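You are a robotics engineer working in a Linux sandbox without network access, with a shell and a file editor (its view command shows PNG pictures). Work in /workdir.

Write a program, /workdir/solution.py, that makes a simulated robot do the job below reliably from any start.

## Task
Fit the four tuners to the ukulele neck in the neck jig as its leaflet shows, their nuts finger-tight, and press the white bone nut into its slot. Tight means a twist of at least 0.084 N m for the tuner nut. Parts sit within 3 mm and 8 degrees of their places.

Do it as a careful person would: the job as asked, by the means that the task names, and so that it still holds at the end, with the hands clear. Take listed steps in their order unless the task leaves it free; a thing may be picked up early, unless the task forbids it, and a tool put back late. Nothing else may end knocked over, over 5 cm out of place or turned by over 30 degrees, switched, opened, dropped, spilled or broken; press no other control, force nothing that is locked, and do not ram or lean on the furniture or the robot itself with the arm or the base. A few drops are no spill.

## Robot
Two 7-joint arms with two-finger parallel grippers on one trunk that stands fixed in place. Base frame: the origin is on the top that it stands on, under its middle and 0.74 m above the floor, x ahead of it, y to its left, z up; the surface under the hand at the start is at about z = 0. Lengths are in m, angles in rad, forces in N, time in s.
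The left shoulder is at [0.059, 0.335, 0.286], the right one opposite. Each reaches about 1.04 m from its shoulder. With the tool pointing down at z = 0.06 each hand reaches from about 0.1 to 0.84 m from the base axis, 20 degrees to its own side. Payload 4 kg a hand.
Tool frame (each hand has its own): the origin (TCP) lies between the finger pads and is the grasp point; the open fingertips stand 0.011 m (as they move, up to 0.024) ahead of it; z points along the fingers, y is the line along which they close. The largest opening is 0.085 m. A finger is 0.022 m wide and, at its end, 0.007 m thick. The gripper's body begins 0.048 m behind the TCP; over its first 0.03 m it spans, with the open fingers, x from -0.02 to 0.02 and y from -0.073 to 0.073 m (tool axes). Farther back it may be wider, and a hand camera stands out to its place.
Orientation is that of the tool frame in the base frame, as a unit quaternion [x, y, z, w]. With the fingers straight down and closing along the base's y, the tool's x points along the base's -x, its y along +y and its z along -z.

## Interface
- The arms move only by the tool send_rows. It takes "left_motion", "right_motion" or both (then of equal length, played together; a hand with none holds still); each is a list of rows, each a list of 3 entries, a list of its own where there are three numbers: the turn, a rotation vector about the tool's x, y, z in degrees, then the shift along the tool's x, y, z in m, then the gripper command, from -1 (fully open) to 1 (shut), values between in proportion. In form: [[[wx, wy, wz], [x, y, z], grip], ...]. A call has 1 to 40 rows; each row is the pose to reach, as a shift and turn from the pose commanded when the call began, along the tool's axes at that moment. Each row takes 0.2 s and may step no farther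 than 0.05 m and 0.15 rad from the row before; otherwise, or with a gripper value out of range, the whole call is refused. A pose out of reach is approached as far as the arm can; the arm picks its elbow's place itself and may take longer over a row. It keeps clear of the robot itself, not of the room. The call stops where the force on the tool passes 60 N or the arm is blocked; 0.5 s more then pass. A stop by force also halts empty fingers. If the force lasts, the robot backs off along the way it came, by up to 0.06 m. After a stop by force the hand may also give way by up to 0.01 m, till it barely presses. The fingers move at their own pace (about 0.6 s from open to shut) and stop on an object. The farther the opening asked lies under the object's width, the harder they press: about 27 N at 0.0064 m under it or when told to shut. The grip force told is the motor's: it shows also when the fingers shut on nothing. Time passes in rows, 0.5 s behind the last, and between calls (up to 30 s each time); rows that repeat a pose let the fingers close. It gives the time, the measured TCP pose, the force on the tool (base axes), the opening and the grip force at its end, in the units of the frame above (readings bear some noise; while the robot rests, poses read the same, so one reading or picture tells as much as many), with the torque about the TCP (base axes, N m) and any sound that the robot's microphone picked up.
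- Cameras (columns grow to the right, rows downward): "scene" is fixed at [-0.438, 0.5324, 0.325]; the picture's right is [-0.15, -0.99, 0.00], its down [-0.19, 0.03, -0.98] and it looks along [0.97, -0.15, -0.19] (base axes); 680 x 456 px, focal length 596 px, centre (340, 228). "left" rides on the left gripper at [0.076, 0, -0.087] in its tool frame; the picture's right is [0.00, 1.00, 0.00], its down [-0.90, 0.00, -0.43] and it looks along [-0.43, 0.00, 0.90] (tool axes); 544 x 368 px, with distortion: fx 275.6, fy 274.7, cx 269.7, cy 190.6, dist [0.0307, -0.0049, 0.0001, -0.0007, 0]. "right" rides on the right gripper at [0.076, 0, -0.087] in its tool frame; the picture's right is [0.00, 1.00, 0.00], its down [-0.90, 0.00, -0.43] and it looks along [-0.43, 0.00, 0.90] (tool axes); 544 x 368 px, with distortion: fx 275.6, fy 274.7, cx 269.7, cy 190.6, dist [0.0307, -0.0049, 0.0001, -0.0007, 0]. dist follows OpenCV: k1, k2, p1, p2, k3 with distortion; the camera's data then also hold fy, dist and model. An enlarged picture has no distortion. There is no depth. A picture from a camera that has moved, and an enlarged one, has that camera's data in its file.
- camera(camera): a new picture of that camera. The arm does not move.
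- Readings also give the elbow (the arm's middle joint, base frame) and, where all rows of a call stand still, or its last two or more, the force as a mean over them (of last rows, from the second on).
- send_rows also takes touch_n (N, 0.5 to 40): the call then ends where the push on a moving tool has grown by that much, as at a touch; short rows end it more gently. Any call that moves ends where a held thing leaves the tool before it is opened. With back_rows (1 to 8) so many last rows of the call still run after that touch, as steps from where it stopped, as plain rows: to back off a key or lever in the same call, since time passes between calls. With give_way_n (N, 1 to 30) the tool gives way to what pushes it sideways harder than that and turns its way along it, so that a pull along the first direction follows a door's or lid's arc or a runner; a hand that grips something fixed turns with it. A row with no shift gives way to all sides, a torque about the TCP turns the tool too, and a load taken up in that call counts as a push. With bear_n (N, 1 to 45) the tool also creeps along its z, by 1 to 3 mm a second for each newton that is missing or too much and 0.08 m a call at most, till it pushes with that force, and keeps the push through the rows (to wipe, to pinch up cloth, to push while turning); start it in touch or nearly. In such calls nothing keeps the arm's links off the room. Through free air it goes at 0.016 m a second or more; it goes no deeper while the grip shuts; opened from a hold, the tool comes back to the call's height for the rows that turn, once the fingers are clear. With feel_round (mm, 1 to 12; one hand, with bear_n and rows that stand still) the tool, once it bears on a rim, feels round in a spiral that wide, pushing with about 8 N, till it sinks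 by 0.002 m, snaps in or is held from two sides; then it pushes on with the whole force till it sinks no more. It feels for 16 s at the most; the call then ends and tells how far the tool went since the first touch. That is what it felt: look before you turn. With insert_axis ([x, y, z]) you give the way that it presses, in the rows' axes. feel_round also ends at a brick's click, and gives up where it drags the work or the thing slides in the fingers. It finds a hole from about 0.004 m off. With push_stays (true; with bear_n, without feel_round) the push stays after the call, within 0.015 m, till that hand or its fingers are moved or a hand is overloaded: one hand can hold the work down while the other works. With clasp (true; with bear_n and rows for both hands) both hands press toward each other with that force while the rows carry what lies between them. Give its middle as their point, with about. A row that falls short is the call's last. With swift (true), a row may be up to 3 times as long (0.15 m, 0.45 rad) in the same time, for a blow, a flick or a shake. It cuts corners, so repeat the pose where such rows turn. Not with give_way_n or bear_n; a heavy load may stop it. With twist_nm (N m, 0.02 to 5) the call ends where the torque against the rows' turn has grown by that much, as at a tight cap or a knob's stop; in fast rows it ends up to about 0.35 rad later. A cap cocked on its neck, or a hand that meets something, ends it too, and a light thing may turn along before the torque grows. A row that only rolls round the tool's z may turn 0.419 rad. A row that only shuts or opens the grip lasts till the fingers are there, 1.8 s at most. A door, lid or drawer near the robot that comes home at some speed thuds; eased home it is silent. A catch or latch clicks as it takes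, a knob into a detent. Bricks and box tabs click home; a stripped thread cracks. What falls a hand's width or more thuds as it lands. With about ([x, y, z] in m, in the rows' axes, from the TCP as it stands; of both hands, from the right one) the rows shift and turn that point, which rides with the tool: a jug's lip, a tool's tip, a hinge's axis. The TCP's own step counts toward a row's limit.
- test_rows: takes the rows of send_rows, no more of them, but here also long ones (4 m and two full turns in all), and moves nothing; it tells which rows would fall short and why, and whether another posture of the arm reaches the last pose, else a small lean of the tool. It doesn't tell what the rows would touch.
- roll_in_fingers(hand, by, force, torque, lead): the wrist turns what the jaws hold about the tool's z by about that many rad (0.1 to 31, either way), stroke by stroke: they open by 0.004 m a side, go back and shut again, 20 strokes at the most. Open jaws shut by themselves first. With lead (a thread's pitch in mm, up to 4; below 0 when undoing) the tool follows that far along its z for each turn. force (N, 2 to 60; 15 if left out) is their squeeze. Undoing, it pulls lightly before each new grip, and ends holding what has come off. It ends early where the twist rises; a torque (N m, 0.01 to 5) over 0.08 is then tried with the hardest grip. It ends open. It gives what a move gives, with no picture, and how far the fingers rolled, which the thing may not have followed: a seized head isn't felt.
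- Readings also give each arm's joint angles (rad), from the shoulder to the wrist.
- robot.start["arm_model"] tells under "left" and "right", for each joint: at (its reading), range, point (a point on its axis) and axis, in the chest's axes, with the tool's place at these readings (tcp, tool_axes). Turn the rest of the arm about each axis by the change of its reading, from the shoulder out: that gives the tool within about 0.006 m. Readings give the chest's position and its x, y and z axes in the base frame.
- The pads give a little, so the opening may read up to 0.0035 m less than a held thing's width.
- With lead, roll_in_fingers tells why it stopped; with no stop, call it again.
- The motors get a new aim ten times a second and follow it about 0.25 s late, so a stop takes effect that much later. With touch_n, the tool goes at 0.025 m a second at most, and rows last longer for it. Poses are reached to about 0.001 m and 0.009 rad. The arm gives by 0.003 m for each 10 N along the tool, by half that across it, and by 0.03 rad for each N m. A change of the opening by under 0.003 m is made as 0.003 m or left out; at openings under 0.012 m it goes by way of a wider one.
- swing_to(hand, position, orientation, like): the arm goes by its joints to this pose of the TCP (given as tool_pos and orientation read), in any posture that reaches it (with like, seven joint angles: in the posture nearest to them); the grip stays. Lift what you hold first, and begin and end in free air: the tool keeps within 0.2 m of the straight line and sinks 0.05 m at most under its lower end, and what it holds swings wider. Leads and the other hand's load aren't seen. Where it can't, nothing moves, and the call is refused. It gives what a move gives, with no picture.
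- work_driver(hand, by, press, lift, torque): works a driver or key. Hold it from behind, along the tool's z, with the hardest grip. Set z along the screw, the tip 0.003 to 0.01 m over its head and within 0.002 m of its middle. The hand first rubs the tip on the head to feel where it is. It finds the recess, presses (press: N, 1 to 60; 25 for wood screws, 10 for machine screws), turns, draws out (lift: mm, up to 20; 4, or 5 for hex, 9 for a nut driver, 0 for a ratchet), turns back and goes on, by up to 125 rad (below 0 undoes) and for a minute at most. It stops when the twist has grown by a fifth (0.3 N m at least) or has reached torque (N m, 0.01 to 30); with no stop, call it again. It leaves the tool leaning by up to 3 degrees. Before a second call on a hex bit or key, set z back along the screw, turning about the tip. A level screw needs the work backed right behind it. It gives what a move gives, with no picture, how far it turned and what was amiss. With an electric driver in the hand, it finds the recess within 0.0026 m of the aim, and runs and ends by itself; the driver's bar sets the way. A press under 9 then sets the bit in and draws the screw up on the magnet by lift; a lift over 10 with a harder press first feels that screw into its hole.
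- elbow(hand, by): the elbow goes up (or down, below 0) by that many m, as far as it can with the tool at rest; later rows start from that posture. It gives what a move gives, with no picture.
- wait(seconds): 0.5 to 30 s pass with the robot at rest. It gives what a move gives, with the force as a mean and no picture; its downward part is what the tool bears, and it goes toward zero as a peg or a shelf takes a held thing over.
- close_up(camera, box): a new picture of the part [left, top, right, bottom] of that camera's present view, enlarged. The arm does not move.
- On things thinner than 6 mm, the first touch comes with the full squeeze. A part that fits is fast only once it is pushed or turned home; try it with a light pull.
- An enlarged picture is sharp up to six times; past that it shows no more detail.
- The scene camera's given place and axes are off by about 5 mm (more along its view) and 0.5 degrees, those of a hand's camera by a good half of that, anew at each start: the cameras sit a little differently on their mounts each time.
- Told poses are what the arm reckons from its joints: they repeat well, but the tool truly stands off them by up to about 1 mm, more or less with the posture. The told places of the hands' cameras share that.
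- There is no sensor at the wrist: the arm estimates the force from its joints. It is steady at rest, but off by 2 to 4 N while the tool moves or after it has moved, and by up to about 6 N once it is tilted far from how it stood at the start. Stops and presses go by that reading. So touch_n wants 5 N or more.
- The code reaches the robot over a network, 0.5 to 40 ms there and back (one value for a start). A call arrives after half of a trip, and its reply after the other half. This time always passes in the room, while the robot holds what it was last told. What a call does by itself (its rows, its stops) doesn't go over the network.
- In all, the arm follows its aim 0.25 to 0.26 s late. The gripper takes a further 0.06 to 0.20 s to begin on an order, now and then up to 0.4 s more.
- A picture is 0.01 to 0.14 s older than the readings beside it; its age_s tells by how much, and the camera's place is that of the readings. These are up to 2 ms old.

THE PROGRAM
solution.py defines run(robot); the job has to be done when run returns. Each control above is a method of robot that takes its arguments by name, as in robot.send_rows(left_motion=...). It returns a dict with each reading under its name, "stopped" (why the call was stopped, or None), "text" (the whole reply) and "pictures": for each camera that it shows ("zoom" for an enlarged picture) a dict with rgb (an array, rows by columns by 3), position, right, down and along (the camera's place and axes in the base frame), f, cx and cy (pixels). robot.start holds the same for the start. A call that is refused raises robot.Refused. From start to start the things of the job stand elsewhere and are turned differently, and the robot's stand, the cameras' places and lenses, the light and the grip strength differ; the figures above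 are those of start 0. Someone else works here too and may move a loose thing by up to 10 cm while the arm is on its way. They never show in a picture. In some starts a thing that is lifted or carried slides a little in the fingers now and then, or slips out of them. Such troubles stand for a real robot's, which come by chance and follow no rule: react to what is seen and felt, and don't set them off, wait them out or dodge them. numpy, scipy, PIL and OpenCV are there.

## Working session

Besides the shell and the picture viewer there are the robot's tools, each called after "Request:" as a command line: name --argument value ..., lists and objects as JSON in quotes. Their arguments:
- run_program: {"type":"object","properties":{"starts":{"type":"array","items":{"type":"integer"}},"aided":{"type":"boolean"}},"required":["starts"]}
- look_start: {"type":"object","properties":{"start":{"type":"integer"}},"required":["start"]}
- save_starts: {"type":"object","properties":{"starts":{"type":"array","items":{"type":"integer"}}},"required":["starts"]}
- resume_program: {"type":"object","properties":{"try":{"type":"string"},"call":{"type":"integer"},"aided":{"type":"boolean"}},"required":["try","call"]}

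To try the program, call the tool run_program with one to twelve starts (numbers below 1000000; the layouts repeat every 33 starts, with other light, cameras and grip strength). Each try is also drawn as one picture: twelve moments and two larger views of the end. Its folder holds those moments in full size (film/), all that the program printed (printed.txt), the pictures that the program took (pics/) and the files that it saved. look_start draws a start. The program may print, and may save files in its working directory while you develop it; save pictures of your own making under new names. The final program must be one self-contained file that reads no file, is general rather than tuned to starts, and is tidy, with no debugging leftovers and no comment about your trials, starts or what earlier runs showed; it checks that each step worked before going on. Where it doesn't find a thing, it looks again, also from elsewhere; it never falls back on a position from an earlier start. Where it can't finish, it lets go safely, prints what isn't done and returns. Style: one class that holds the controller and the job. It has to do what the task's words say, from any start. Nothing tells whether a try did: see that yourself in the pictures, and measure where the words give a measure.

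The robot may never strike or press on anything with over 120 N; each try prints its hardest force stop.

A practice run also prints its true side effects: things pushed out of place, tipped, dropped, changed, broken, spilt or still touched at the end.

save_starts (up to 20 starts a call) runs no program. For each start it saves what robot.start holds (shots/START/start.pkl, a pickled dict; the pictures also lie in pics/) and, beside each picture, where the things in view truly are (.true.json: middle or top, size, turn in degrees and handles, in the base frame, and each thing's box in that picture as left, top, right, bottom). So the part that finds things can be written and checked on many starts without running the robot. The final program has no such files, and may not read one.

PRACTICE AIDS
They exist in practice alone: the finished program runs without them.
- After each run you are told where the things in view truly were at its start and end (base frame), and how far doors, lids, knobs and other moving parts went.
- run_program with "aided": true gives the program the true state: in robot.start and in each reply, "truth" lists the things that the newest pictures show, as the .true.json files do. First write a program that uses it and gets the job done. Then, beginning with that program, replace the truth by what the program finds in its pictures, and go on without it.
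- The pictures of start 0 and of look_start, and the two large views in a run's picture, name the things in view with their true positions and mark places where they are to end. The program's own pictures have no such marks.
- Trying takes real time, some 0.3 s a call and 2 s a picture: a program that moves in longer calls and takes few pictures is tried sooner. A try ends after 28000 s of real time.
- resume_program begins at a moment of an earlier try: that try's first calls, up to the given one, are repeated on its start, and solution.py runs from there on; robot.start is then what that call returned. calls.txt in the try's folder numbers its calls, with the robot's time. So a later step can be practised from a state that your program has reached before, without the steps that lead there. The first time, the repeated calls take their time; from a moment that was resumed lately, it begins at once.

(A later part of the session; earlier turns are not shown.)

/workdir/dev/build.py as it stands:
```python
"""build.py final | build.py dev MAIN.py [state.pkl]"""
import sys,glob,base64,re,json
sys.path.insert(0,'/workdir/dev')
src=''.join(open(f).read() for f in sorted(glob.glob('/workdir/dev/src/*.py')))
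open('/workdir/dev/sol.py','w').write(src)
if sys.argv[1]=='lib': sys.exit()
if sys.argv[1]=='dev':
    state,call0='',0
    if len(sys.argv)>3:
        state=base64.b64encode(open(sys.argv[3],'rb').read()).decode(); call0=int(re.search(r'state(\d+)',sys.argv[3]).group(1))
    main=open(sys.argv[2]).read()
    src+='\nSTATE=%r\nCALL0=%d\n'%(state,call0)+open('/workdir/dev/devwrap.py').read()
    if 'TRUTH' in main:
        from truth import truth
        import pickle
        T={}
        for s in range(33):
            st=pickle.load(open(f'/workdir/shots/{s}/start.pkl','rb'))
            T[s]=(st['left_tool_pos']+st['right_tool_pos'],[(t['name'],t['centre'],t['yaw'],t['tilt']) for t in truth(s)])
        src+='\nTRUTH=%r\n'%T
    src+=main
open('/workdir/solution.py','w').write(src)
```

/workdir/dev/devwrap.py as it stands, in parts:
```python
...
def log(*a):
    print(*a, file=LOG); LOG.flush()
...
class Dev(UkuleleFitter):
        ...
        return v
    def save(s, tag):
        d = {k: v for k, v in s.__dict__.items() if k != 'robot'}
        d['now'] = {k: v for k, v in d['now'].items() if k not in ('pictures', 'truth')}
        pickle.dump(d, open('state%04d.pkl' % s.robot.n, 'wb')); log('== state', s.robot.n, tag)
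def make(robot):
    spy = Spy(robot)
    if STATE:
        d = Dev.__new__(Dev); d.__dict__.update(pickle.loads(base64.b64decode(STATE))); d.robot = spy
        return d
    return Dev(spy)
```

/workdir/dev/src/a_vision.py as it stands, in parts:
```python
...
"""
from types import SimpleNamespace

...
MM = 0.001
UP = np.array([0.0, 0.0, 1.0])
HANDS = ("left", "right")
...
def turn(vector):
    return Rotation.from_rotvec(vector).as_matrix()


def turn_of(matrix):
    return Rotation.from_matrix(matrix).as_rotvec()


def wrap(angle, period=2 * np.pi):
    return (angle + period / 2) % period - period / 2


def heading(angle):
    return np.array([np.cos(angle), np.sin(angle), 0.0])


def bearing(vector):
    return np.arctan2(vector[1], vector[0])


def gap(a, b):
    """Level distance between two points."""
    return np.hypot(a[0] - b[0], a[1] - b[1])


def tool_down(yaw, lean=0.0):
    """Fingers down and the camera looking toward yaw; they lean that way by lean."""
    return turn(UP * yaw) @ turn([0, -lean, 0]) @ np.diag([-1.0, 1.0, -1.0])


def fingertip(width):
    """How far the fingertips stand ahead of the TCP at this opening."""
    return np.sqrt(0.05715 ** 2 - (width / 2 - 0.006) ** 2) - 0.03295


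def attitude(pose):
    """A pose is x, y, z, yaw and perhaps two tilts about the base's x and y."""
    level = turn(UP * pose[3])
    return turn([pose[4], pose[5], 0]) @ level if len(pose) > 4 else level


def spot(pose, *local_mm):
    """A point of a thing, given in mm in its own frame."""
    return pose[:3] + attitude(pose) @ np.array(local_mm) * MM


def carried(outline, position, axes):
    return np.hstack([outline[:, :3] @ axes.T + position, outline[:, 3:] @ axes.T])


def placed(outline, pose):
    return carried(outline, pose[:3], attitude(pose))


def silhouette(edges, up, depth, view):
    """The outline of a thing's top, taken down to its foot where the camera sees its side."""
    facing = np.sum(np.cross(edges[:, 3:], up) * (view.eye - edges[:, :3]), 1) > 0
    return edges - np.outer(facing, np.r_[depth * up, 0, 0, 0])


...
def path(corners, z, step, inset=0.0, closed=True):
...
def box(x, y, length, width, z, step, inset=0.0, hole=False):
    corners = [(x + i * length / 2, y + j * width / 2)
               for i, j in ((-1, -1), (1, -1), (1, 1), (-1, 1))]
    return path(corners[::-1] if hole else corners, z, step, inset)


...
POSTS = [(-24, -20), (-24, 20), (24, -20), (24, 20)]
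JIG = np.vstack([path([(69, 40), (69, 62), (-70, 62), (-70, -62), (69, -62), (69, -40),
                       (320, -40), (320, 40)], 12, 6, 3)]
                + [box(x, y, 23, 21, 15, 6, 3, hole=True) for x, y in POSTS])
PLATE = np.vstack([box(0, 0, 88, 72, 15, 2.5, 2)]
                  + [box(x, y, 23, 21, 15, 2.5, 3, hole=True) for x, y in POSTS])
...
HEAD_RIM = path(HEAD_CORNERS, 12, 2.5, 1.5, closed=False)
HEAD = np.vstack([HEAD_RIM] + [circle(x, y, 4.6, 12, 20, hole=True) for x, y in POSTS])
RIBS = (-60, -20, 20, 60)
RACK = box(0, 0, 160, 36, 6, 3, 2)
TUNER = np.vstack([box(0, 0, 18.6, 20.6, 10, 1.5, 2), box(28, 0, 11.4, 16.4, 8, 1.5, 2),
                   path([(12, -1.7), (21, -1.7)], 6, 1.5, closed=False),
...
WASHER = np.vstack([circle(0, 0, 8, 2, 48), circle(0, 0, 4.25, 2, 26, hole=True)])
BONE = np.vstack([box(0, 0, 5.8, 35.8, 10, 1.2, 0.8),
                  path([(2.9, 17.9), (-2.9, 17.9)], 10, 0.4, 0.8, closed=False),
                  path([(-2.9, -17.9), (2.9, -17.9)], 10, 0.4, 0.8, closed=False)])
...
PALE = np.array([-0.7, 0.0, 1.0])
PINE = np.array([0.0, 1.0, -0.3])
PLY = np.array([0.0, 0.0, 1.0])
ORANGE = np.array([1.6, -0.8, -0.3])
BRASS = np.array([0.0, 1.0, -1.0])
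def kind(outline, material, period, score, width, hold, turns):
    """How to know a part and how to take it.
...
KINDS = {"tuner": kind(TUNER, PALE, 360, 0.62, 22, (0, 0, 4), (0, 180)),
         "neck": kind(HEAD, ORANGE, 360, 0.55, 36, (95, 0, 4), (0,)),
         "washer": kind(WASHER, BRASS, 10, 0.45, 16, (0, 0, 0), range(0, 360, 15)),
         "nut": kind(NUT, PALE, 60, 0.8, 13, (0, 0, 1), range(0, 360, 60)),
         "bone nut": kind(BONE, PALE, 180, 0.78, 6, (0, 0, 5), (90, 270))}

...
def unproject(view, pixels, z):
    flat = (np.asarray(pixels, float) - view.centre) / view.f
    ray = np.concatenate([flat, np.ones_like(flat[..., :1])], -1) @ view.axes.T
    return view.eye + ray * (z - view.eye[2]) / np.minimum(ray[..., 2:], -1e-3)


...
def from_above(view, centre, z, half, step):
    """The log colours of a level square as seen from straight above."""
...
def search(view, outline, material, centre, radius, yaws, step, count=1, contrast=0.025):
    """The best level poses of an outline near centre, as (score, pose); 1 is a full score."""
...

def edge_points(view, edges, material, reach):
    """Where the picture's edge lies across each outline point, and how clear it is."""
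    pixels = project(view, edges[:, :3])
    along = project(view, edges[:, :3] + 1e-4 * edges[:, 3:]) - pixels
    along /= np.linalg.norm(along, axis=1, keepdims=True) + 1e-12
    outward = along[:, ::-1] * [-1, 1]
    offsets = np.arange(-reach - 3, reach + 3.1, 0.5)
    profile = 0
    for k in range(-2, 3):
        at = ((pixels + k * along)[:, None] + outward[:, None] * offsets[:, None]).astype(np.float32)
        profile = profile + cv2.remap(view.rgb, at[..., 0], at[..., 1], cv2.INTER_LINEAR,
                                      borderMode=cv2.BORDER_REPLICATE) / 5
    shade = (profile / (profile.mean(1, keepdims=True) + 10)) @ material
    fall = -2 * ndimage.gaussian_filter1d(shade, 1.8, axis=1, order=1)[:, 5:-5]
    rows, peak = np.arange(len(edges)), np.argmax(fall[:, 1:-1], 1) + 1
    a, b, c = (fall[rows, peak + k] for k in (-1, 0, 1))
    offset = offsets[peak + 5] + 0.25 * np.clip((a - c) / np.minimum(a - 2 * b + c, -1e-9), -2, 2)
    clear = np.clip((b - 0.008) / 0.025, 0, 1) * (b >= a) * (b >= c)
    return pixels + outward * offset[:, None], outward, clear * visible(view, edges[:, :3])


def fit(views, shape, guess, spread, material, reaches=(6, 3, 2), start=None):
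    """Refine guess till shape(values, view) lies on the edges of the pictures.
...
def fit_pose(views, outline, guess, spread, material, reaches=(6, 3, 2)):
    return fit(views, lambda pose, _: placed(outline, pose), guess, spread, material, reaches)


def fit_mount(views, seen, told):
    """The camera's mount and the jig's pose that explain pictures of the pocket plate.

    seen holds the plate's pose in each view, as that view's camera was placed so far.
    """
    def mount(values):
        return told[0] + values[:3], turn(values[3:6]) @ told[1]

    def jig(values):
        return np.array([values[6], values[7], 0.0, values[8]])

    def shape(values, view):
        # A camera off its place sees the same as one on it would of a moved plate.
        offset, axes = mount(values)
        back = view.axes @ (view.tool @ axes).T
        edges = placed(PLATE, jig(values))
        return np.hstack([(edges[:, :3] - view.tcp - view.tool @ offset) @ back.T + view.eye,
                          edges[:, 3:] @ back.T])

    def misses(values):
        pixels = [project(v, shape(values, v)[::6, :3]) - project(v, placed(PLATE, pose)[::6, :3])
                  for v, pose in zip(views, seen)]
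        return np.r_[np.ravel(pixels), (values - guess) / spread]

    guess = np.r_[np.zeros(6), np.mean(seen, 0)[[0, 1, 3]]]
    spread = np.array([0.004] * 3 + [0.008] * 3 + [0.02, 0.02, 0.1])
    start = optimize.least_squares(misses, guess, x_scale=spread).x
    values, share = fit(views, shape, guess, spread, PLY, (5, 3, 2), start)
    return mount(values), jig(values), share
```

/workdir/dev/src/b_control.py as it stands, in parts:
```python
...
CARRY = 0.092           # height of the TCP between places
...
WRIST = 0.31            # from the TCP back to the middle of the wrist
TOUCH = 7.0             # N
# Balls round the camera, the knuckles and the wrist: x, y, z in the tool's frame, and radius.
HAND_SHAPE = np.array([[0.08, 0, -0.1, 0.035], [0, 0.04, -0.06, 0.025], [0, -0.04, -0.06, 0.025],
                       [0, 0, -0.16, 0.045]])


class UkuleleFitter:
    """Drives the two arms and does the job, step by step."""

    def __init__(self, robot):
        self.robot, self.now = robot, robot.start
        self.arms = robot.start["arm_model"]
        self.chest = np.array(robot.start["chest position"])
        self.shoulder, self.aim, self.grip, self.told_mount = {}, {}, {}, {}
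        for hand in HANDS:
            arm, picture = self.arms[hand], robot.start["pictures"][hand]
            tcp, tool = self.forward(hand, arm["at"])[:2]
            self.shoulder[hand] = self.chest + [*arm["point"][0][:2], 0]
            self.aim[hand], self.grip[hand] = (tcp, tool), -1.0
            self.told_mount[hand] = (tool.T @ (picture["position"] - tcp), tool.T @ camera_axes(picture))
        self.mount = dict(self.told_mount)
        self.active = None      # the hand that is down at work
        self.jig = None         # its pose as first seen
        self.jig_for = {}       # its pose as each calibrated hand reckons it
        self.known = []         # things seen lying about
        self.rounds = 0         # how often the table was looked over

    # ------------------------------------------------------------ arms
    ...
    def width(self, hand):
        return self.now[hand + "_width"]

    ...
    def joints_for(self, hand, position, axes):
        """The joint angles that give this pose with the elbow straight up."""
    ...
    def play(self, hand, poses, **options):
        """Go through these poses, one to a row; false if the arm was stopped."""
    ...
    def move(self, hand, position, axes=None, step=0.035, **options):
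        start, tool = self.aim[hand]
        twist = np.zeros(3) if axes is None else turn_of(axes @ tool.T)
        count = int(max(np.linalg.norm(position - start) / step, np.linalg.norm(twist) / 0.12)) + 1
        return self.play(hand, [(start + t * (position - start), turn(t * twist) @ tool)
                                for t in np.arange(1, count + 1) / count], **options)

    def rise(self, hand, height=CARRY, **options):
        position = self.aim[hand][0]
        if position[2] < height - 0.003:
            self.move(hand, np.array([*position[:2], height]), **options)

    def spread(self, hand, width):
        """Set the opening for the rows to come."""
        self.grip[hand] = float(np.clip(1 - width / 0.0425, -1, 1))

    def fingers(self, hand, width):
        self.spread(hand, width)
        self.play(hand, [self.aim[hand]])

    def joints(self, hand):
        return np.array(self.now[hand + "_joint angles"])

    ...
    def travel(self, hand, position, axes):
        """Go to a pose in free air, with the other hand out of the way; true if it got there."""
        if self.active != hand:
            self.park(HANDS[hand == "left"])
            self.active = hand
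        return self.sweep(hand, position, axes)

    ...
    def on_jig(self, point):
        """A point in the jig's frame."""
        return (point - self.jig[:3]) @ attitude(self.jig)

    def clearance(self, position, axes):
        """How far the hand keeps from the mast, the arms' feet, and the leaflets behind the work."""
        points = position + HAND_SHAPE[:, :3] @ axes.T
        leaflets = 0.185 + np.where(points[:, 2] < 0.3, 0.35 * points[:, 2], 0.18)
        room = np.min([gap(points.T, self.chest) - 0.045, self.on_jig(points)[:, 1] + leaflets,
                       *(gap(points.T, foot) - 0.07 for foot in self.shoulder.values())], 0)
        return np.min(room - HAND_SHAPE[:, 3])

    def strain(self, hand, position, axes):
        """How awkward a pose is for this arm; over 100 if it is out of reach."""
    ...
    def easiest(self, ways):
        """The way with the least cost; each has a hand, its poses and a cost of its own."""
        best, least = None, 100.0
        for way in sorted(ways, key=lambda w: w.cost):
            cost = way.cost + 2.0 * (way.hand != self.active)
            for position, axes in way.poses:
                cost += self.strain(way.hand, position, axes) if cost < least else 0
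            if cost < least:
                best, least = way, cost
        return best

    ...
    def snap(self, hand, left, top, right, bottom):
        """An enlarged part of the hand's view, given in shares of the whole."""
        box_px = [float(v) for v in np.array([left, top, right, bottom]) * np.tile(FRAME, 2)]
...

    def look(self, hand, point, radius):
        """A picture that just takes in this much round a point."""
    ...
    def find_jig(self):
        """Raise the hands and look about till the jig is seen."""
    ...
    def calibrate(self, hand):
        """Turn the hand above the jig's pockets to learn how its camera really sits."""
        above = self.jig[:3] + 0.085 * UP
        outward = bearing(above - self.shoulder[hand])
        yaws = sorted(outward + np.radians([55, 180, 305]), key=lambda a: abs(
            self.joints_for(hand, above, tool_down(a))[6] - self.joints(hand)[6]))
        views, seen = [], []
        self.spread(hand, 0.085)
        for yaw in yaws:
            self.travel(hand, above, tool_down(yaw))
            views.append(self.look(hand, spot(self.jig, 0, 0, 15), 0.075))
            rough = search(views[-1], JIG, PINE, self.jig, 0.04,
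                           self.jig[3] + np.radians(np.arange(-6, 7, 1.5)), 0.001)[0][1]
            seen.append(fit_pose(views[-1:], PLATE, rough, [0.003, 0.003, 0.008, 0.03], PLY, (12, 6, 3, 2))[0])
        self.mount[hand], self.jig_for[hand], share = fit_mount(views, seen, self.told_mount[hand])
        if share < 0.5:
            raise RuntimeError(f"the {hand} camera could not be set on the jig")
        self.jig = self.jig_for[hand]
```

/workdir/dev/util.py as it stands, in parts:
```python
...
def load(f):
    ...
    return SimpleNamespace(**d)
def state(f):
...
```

View /workdir/dev/m.png

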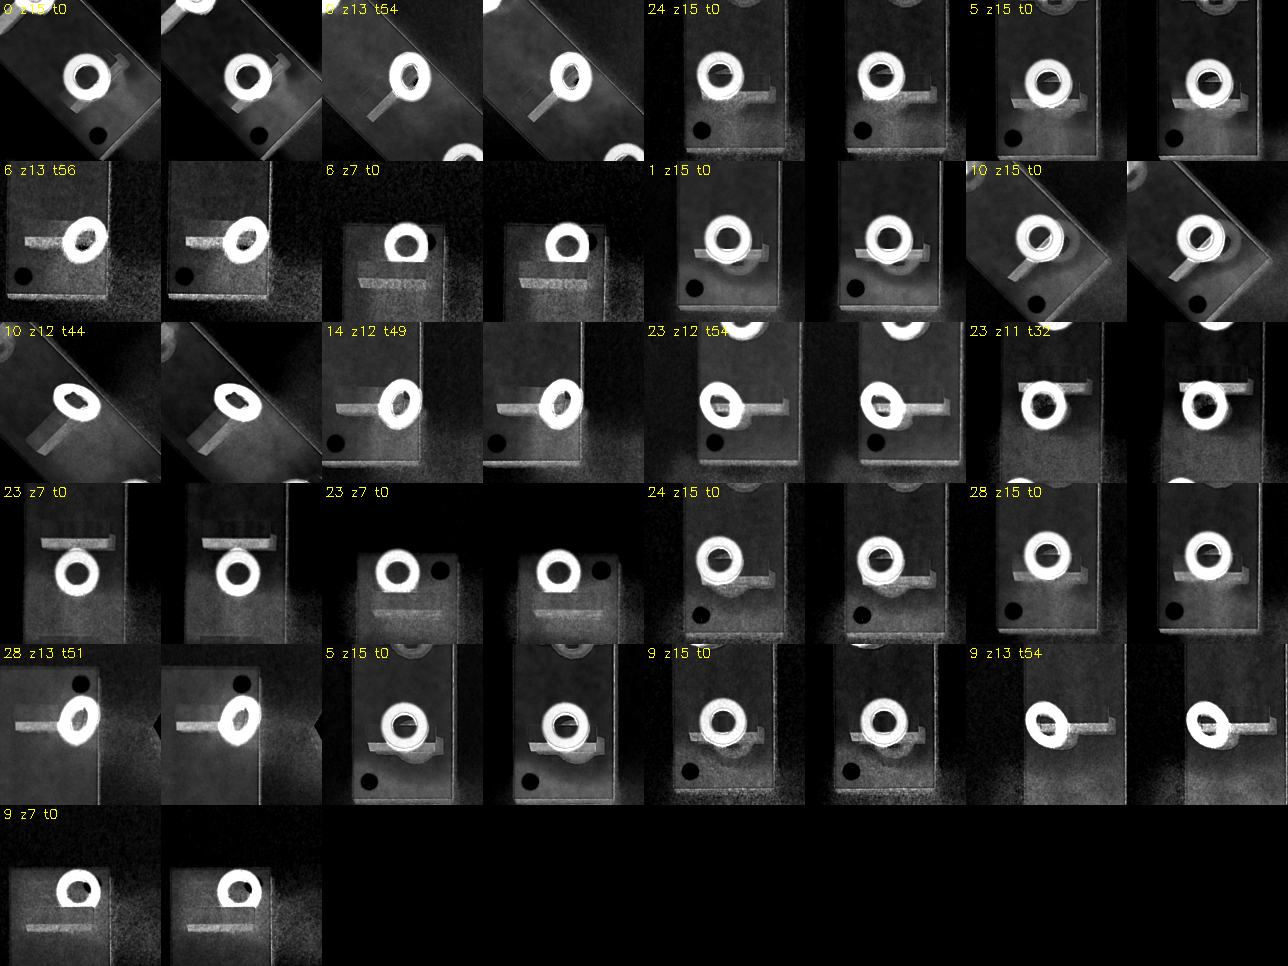

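```bash
cd /workdir; python3 - <<'E'
p='/workdir/dev/src/a_vision.py'; s=open(p).read()
s=s.replace('''def edge_points(''','''def brass_spots(view, centre, radius):
    """Rough poses of the washers near centre, known by their colour."""
    step = 0.0007
    colours, points, seen = from_above(view, centre, centre[2], int(radius / step), step)
    usual = np.median(np.log(view.rgb[::4, ::4] + 10) @ BRASS)
    labels, count = ndimage.label(ndimage.binary_fill_holes(seen & (colours @ BRASS > usual + 0.6)))
    spots = [points[labels == k] for k in 1 + np.flatnonzero(np.bincount(labels.ravel())[1:] > 120)]
    return [np.r_[s.mean(0), 0] for s in spots if np.ptp(s, axis=0).max() < 0.024]


def edge_points(''')
s=s.replace('''def fit_mount(''','''def fit_washer(views, rough):
    """A washer's pose, however it leans, and the share of its outline that is seen."""
    def shape(values, view):
        axes = turn([*values[3:], 0])
        return silhouette(carried(WASHER, values[:3] - MM * axes[:, 2], axes), axes[:, 2], 2 * MM, view)

    tilts = [(0, 0)] + [0.8 * heading(a)[:2] for a in np.radians(np.arange(0, 360, 45))]
    values, share = max((fit(views, shape, [*rough[:3], *tilt], [0.004] * 3 + [0.3] * 2, BRASS, (14, 8, 4, 2))
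                         for tilt in tilts), key=lambda found: found[1])
    return np.r_[values[:3] - MM * UP, 0, values[3:]], share


def fit_mount(''')
s=s.replace("kind(BONE, PALE, 180, 0.78,","kind(BONE, PALE, 180, 0.84,").replace("kind(HEAD, ORANGE, 360, 0.55,","kind(HEAD, ORANGE, 360, 0.62,")
open(p,'w').write(s)

p='/workdir/dev/src/b_control.py'; s=open(p).read()
s=s.replace('''        room = np.min([gap(points.T, self.chest) - 0.045, self.on_jig''','''        mast = np.maximum(gap(points.T, self.chest) - 0.045, points[:, 2] - 0.2)
        room = np.min([mast, self.on_jig''')
s=s.replace('''        self.rounds = 0         # how often the table was looked over
''','''        self.lookouts = itertools.cycle(LOOKOUTS)
        self.rack = None        # the pose of the washers' rack
        self.fitted = []        # the parts that are in place
''')
s=s.replace('''TOUCH = 7.0             # N
''','''TOUCH = 7.0             # N
# Where the table is looked over: x and y in the jig's frame (mm), and the camera's turn.
LOOKOUTS = [(50, 0, 0), (-140, 0, 0), (-330, 0, 0), (240, 0, 0), (120, -110, 1), (-70, -110, 1),
            (-260, -110, 1), (-330, 110, 0), (-140, 110, 1), (50, 110, 1)]
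''')
s=s.replace('''            cost = way.cost + 2.0 * (way.hand != self.active)
''','''            cost = way.cost + 3.0 * (way.hand != self.active)
            if cost < least and way.hand == self.active:
                cost += 0.3 * np.abs(self.joints_for(way.hand, *way.poses[0]) - self.joints(way.hand)).max()
''')
a=s.index('        views, seen = [], []'); b=s.index('        self.mount[hand], self.jig_for')
s=s[:a]+'''        poses = [(above, tool_down(yaw)) for yaw in yaws]
        poses.append((above + 0.04 * poses[-1][1][:, 1], poses[-1][1]))
        views, seen = [], []
        self.spread(hand, 0.085)
        for position, axes in poses:
            self.travel(hand, position, axes)
            views.append(self.look(hand, spot(self.jig, 0, 0, 15), 0.075))
            rough = search(views[-1], JIG, PINE, self.jig, 0.04,
                           self.jig[3] + np.radians(np.arange(-6, 7, 1.5)), 0.001)[0][1]
            seen.append(fit_pose(views[-1:], PLATE, rough, [0.003, 0.003, 0.008, 0.03], PLY, (12, 6, 3, 2))[0])
'''+s[b:]
s=s.replace("above = self.jig[:3] + 0.085 * UP","above = self.jig[:3] + CARRY * UP")
open(p,'w').write(s)
p='/workdir/dev/src/a_vision.py'; s=open(p).read()
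s=s.replace("from types import","import itertools\nfrom types import")
open(p,'w').write(s)
E
cat > dev/src/c_fetch.py <<'E'

    def note(self, name, pose, score):
        """Remember a loose thing, unless it is one that is in place or is not of this kit."""
        x, y = self.on_jig(pose[:3])[:2]
        if not (-0.47 < x < 0.4 and -0.32 < y < 0.42):
            return
        if any(part.name == name and gap(part.pose, pose) < 0.022 for part in self.fitted):
            return
        for thing in self.known + self.fitted:
            if thing.name == "neck" and name in ("tuner", "bone nut"):
                along, across = (pose[:3] - thing.pose[:3]) @ attitude(thing.pose)[:, :2]
                if 0.06 < along < 0.32 and abs(across) < 0.03:
                    return
        twins = [t for t in self.known if t.name == name and gap(t.pose, pose) < (0.3 if name == "neck" else 0.014)]
        if all(score >= twin.score - 0.05 for twin in twins):
            self.forget(*twins)
            self.known.append(SimpleNamespace(name=name, pose=pose, score=score))

    def forget(self, *things):
        self.known = [thing for thing in self.known if not any(thing is gone for gone in things)]

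    def note_all(self, view, centre, radius):
        """Remember every loose part that a picture shows round centre."""
        centre = centre * [1, 1, 0]
        for name, part in KINDS.items():
            if name == "washer":
                found = [(1.0, pose) for pose in brass_spots(view, centre + 0.012 * UP, radius)]
            else:
                big = name == "neck"
                found = search(view, part.outline, part.material, centre, radius,
                               np.arange(0, part.period - 0.01, np.radians(6 if big else 12)),
                               0.0025 if big else 0.0012, 1 if big else 6)
            for score, pose in found:
                if score > part.score:
                    self.note(name, pose, score)

    def look_further(self):
        """Look over the next strip of the table."""
        x, y, side = next(self.lookouts)
        ways = []
        for hand, turned, lean in itertools.product(HANDS, (0, 1), (0, 0.15, -0.15, 0.3)):
            axes = tool_down(self.jig[3] + np.pi * (side + turned), lean)
            eye = spot(self.jig, x, y, 0) - 0.39 * axes @ turn([0, -0.14, 0])[:, 2]
            ways.append(SimpleNamespace(hand=hand, poses=[(eye - axes @ self.mount[hand][0], axes)],
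                                        cost=6 * abs(lean) + 2 * turned * (y != 0)))
        way = self.easiest(ways)
        if way and self.travel(way.hand, *way.poses[0]):
            for left in (0, 0.47):
                view = self.snap(way.hand, left, 0, left + 0.53, 0.53)
                self.note_all(view, unproject(view, np.array(view.size) / 2, 0), 0.24)

    def candidates(self, name):
        for _ in range(len(LOOKOUTS) + 1):
            things = [thing for thing in self.known if thing.name == name]
            if things:
                return things
            self.look_further()
        raise RuntimeError(f"no {name} was found")

    def pinpoint(self, hand, thing):
        """Measure a thing from the hand above it; false if it isn't there."""
        part = KINDS[thing.name]
        if thing.name == "washer":
            return self.pinpoint_washer(hand, thing)
        big = thing.name == "neck"
        view = self.look(hand, spot(thing.pose, 30 * big, 0, 8), 0.11 if big else 0.055)
        score, pose = search(view, part.outline, part.material, thing.pose, 0.025,
                             thing.pose[3] + np.arange(0, part.period - 0.01, np.radians(4)),
                             0.0012 if big else 0.0006)[0]
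        if score < part.score:
            return False
        thing.pose, _ = fit_pose([view], part.outline, pose, [0.001, 0.001, 1e-6, 0.05], part.material, (4, 3, 2))
        return True

    def pinpoint_washer(self, hand, thing):
        position, axes = self.aim[hand]
        views = [self.look(hand, thing.pose[:3], 0.04)]
        spots = brass_spots(views[0], thing.pose[:3], 0.03)
        if not spots:
            return False
        rough = min(spots, key=lambda pose: gap(pose, thing.pose))
        for side in sorted((-0.05, 0.05), key=lambda s: self.strain(hand, position + s * axes[:, 1], axes))[:1]:
            self.move(hand, position + side * axes[:, 1])
            views.append(self.look(hand, rough[:3], 0.04))
            if self.rack is None:
                self.find_rack(self.look(hand, rough[:3], 0.13), rough)
            self.move(hand, position)
        thing.pose, share = fit_washer(views, rough)
        return share > 0.5

    def find_rack(self, view, near):
        score, pose = search(view, RACK, PINE, near[:3] * [1, 1, 0], 0.09, np.radians(np.arange(0, 180, 2)), 0.001)[0]
        if score > 0.6:
            self.rack = fit_pose([view], RACK, pose, [0.002, 0.002, 1e-6, 0.03], PINE)[0]

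    # ------------------------------------------------------------ taking things

    def obstacles(self, thing):
        """Points on the upper edges of all that lies round a thing."""
        outlines = [placed(JIG, self.jig)]
        if self.rack is not None:
            outlines.append(placed(RACK_RIBS, self.rack))
        for other in self.known + self.fitted:
            if other is not thing:
                outlines.append(placed(NECK if other.name == "neck" else KINDS[other.name].outline, other.pose))
        points = np.vstack(outlines)[:, :3]
        return points[gap(points.T, spot(thing.pose, *KINDS[thing.name].hold / MM)) < 0.06]

    def grasps(self, thing, seat):
        """The ways to take a thing and then to bring it to its seat."""
        part, pose = KINDS[thing.name], thing.pose
        points, tilt = self.obstacles(thing), turn_of(attitude(pose) @ turn(-pose[3] * UP))
        hold = pose[:3] + turn(pose[3] * UP) @ part.hold
        turns, slides = part.turns, (0,)
        if thing.name == "washer":
            slides = (0, 0.003, -0.003, 0.006, -0.006)
            hold[2] -= 0.0015 * self.is_raised(pose)
            if np.linalg.norm(tilt) > LEANING:
                turns = bearing(tilt) + np.radians([90, 80, 100, 270, 260, 280])
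        for turned, slide in itertools.product(turns, slides):
            level = tool_down(pose[3] + turned)
            tips = hold + slide * level[:, 0]
            cost = crowding(points, tips, level, part.width) + 150 * abs(slide)
            for lean, cant in LEANS if thing.name != "washer" else LEANS[:3]:
                axes = tool_down(pose[3] + turned, lean)
                raised = tips + UP * (0.011 * abs(lean) + (part.width / 2 + 0.007) * abs(cant))
                grasp = raised - axes[:, 2] * fingertip(part.width)
                held = SimpleNamespace(name=thing.name, offset=(pose[:3] - grasp) @ axes,
                                       axes=axes.T @ turn(pose[3] * UP))
                axes = axes @ turn([cant, 0, 0])
                grasp = raised - axes[:, 2] * fingertip(part.width)
                for hand in HANDS:
                    poses = [(grasp, axes), self.tool_for(hand, held, seat)]
                    yield SimpleNamespace(hand=hand, thing=thing, held=held, grasp=(grasp, axes),
                                          poses=[(above(p), a) for p, a in poses] + poses,
                                          cost=cost + 40 * abs(lean) + 90 * abs(cant))

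    def is_raised(self, pose):
        return 0.009 < pose[2] < 0.02 and self.rack is not None and gap(pose, self.rack) < 0.09

    def tool_for(self, hand, held, seat):
        """The tool's pose that puts the held part at seat; round parts may have any turn."""
        axes = attitude(seat) @ held.axes.T
        if held.name in ("washer", "nut"):
            yaw = bearing(seat[:3] - self.shoulder[hand]) + np.pi if held.__dict__.get("yaw") is None else held.yaw
            axes = turn(UP * wrap(yaw - bearing(-axes[:, 0]))) @ axes
        return seat[:3] - axes @ held.offset, axes

    def holds(self, hand, name):
        return abs(self.width(hand) - KINDS[name].width + 0.001) < 0.003

    def fetch(self, name, seat):
        """Pick up a part that can go to seat; gives the hand and how it holds the part."""
        measured = None
        for _ in range(12):
            things = [measured] if measured else self.candidates(name)
            way = self.easiest([way for thing in things for way in self.grasps(thing, seat)])
            if way is None:
                self.forget(*things)
                measured = None
                continue
            hand, thing, (position, axes) = way.hand, way.thing, way.poses[0]
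            if hand not in self.jig_for:
                self.calibrate(hand)
            tcp, tool = self.aim[hand]
            close = gap(tcp, position) < 0.025 and np.linalg.norm(turn_of(tool @ axes.T)) < 0.3
            if measured and close:
                self.forget(thing)
                if self.grasp(way):
                    return hand, way.held
                measured = None
                self.note_all(self.snap(hand, 0, 0, 1, 1), thing.pose[:3], 0.15)
                continue
            self.fingers(hand, 0.07)
            measured = thing if self.travel(hand, position, axes) and self.pinpoint(hand, thing) else None
            if not measured:
                self.forget(thing)
                self.move(hand, self.aim[hand][0] + 0.06 * UP)
                self.note_all(self.snap(hand, 0, 0, 1, 1), thing.pose[:3], 0.15)
        raise RuntimeError(f"no {name} could be picked up")

    def grasp(self, way):
        hand, name, (position, axes) = way.hand, way.thing.name, way.grasp
        self.spread(hand, KINDS[name].width + (0.016 if name == "neck" else 0.009))
        self.move(hand, above(position) - 0.005 * UP, axes)
        flat = name == "washer" and not self.is_raised(way.thing.pose)
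        self.move(hand, position - 0.002 * UP * flat, step=0.004, touch_n=TOUCH)
        if self.pose(hand)[0][2] < position[2] + 0.002:
            self.fingers(hand, 0)
            if self.holds(hand, name):
                way.held.offset = way.held.offset + (position - self.pose(hand)[0]) @ axes * [1, 0, 1]
                self.rise(hand, step=0.015)
                if self.holds(hand, name):
                    return True
            self.fingers(hand, KINDS[name].width + 0.009)
        self.rise(hand)
        return False

    def measure_held(self, view, held):
        """Correct how the part sits in the fingers by a picture of it; gives the share seen."""
        part = KINDS[held.name]

        def pose(values):
            return held.offset + values[:3], turn(values[3:]) @ held.axes

        def shape(values, v):
            offset, axes = pose(values)
            edges = carried(part.outline, v.tcp + v.tool @ offset, v.tool @ axes)
            return silhouette(edges, v.tool @ axes[:, 2], 2 * MM, v) if held.name == "washer" else edges

        values, share = fit([view], shape, np.zeros(6), [0.001, 0.0003, 0.0003, 0.002, 0.005, 0.01],
                            part.material, (16, 8, 4, 2))
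        held.offset, held.axes = pose(values)
        return share
E
cat > dev/src/d_job.py <<'E'

    # ------------------------------------------------------------ the job

    def seat(self, x, y, z, turned=0.0, hand=None):
        jig = self.jig_for.get(hand, self.jig)
        return np.r_[spot(jig, x, y, z), jig[3] + turned]

    def fit_tuner(self, x, y):
        turned = np.copysign(np.pi / 2, y)
        hand, held = self.fetch("tuner", self.seat(x, y, 12, turned))
        position, axes = self.tool_for(hand, held, self.seat(x, y, 12, turned, hand))
        self.travel(hand, above(position), axes)
        self.move(hand, position + 0.016 * UP, axes, step=0.02)
        view = self.look(hand, spot(self.jig, x, y, 32), 0.048)
        share = self.measure_held(view, held)
        jig, seen = fit_pose([view], PLATE, self.jig_for[hand], [0.001, 0.001, 1e-4, 0.01], PLY)
        seat = np.r_[spot(jig, x, y, 12), jig[3] + turned]
        position, axes = self.tool_for(hand, held, seat)
        log("held", share, held.offset, turn_of(held.axes), "plate", seen, jig - self.jig_for[hand], "goal", position)
        self.move(hand, position + 0.007 * UP, axes)
        self.move(hand, position - 0.003 * UP, step=0.002, touch_n=TOUCH)
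        short = self.pose(hand)[0][2] - position[2]
        log("short", short, self.pose(hand)[0] - position)
        if short > 0.0015:
            self.play(hand, [self.aim[hand]] * 2, bear_n=8, feel_round=2)
            log("felt", self.pose(hand)[0] - position)
        self.fingers(hand, 0.028)
        self.rise(hand)
        self.fitted.append(SimpleNamespace(name="tuner", pose=seat))
        self.look(hand, spot(self.jig, x, y, 32), 0.06)
E
python3 - <<'E'
p='/workdir/dev/src/a_vision.py'; s=open(p).read()
s=s.replace('''RIBS = (-60, -20, 20, 60)
RACK = box(0, 0, 160, 36, 6, 3, 2)
''','''NECK = np.vstack([HEAD_RIM, path([(66, -18), (310, -23), (310, 23), (66, 18)], 20, 3, closed=False)])
RACK = box(0, 0, 160, 36, 6, 3, 2)
RACK_RIBS = np.vstack([box(x, 0, 6, 24, 14, 1.5) for x in (-60, -20, 20, 60)])
''')
open(p,'w').write(s)
p='/workdir/dev/src/b_control.py'; s=open(p).read()
s=s.replace('''

class UkuleleFitter''','''# How the hand may lean to reach a part: about its closing line, and across it.
LEANS = [(lean, cant) for cant in (0, 0.09, -0.09) for lean in (0, 0.06, -0.06, 0.12, -0.12, 0.18, -0.18, 0.25, -0.25)]
LEANING = 0.25          # a washer that is tilted more than this has to be laid flat first


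def above(position):
    return np.array([*position[:2], CARRY])


def crowding(points, tips, axes, width):
    """A cost for these points being in the way of open fingers that end at tips."""
    height = points[:, 2] - tips[2]
    x, y = np.abs((points - tips) @ axes[:, :2])[height > -0.001].T
    outside = width / 2 + 0.012 + np.clip(height[height > -0.001] - 0.003, 0, 0.012)
    room = np.max([x - 0.011, y - outside, width / 2 - y], 0)
    return 2000 * max(0, 0.003 - room.min(initial=1))


class UkuleleFitter''')
s=s.replace('''        above = self.jig[:3] + CARRY * UP
        outward = bearing(above - self.shoulder[hand])''','''        middle = above(self.jig)
        outward = bearing(middle - self.shoulder[hand])''').replace("self.joints_for(hand, above, tool_down(a))","self.joints_for(hand, middle, tool_down(a))").replace("[(above, tool_down(yaw)) for","[(middle, tool_down(yaw)) for").replace("poses.append((above + 0.04","poses.append((middle + 0.04")
open(p,'w').write(s)
p='/workdir/dev/devwrap.py'; s=open(p).read()
s=s.replace("    def save(s, tag):","""    def pinpoint(s, hand, thing):
        before = thing.pose.copy(); ok = UkuleleFitter.pinpoint(s, hand, thing); log('pinpoint', thing.name, ok, before, thing.pose); return ok
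    def look_further(s):
        UkuleleFitter.look_further(s); log('known', [(t.name, round(t.score, 2), np.round(t.pose[:2], 3).tolist()) for t in s.known])
    def grasp(s, way):
        log('grasp', way.hand, way.thing.name, 'cost %.1f' % way.cost, way.grasp[0], 'z axis', way.grasp[1][:, 2]); ok = UkuleleFitter.grasp(s, way); log('grasped', ok); return ok
    def save(s, tag):""")
open(p,'w').write(s)
p='/workdir/dev/src/b_control.py'; s=open(p).read()
s=s.replace("        self.lookouts = itertools.cycle(LOOKOUTS)\n","        self.lookouts = 0       # how many strips of the table were looked over\n"); open(p,'w').write(s)
p='/workdir/dev/src/c_fetch.py'; s=open(p).read()
s=s.replace("        x, y, side = next(self.lookouts)\n","        x, y, side = LOOKOUTS[self.lookouts % len(LOOKOUTS)]\n        self.lookouts += 1\n"); open(p,'w').write(s)
E
cat > dev/m2.py <<'E'
def run(robot):
    d = make(robot)
    d.find_jig(); d.calibrate('left'); log('jig', d.jig)
    for _ in range(3): d.look_further()
    d.save('surveyed')
    for x, y in POSTS:
        d.fit_tuner(x, y); d.save('tuner')
E
python3 dev/build.py dev dev/m2.py; python3 - <<'E'
import sys; sys.path.insert(0,'/workdir/dev')
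from util import *
for s in (6,23):
    d=glob.glob(f'/workdir/runs/00[78]_start{s}')[0]; u=state(sorted(glob.glob(d+'/state*'))[0]); u.fitted=[]; u.rack=None
    t=time.time()
    for f in sorted(glob.glob(d+'/v*_run.pkl'))[:6]:
        v=load(f); u.note_all(v,unproject(v,np.array(v.size)/2,0),0.24)
    print(time.time()-t,[(t.name,round(t.score,2),np.round(t.pose[:2],3).tolist()) for t in u.known])
    for n in ('tuner','nut','washer'):
        t=time.time(); w=u.easiest([w for th in u.candidates(n) for w in u.grasps(th,u.seat(24,20,12,np.pi/2))]); print(n,time.time()-t,w.hand,w.cost,w.grasp[0],w.held.offset)
E
```

```text
10.08115267753601 [('tuner', 0.92, [0.42, -0.071]), ('washer', 1.0, [0.401, -0.182]), ('washer', 1.0, [0.411, -0.138]), ('nut', 0.97, [0.49, -0.092]), ('tuner', 0.92, [0.218, -0.008]), ('tuner', 0.86, [0.064, -0.116]), ('nut', 0.97, [0.235, -0.184]), ('nut', 0.97, [0.133, -0.044]), ('bone nut', 0.88, [0.057, -0.173]), ('washer', 1.0, [0.406, -0.275]), ('washer', 1.0, [0.402, -0.222]), ('nut', 0.94, [0.447, -0.331]), ('tuner', 0.85, [0.315, -0.219]), ('tuner', 0.66, [0.294, -0.241])]
tuner 0.04205894470214844 left 0 [ 0.2181 -0.0078  0.028 ] [0.    0.    0.028]
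nut 0.14670205116271973 left 0 [ 0.2349 -0.1842  0.0252] [0.     0.     0.0252]
washer 0.39301180839538574 left 0 [ 0.4115 -0.1378  0.0362] [0.     0.     0.0242]
9.695850849151611 [('neck', 0.84, [0.438, 0.193]), ('washer', 1.0, [0.396, -0.069]), ('washer', 1.0, [0.39, -0.036]), ('tuner', 0.97, [0.28, -0.045]), ('tuner', 0.9, [0.171, 0.078]), ('washer', 1.0, [0.394, -0.174]), ('nut', 0.97, [0.347, -0.202]), ('bone nut', 0.93, [0.485, -0.214]), ('tuner', 0.9, [0.208, -0.208]), ('nut', 0.97, [0.121, -0.267]), ('nut', 0.97, [0.278, -0.148]), ('nut', 0.95, [0.326, -0.104])]
tuner 0.023739337921142578 left 0 [0.1708 0.0775 0.028 ] [0.    0.    0.028]
nut 0.0890967845916748 left 0 [ 0.3261 -0.1041  0.0252] [0.     0.     0.0252]
washer 0.18544435501098633 left 0 [ 0.3897 -0.0357  0.0362] [0.     0.     0.0242]
```

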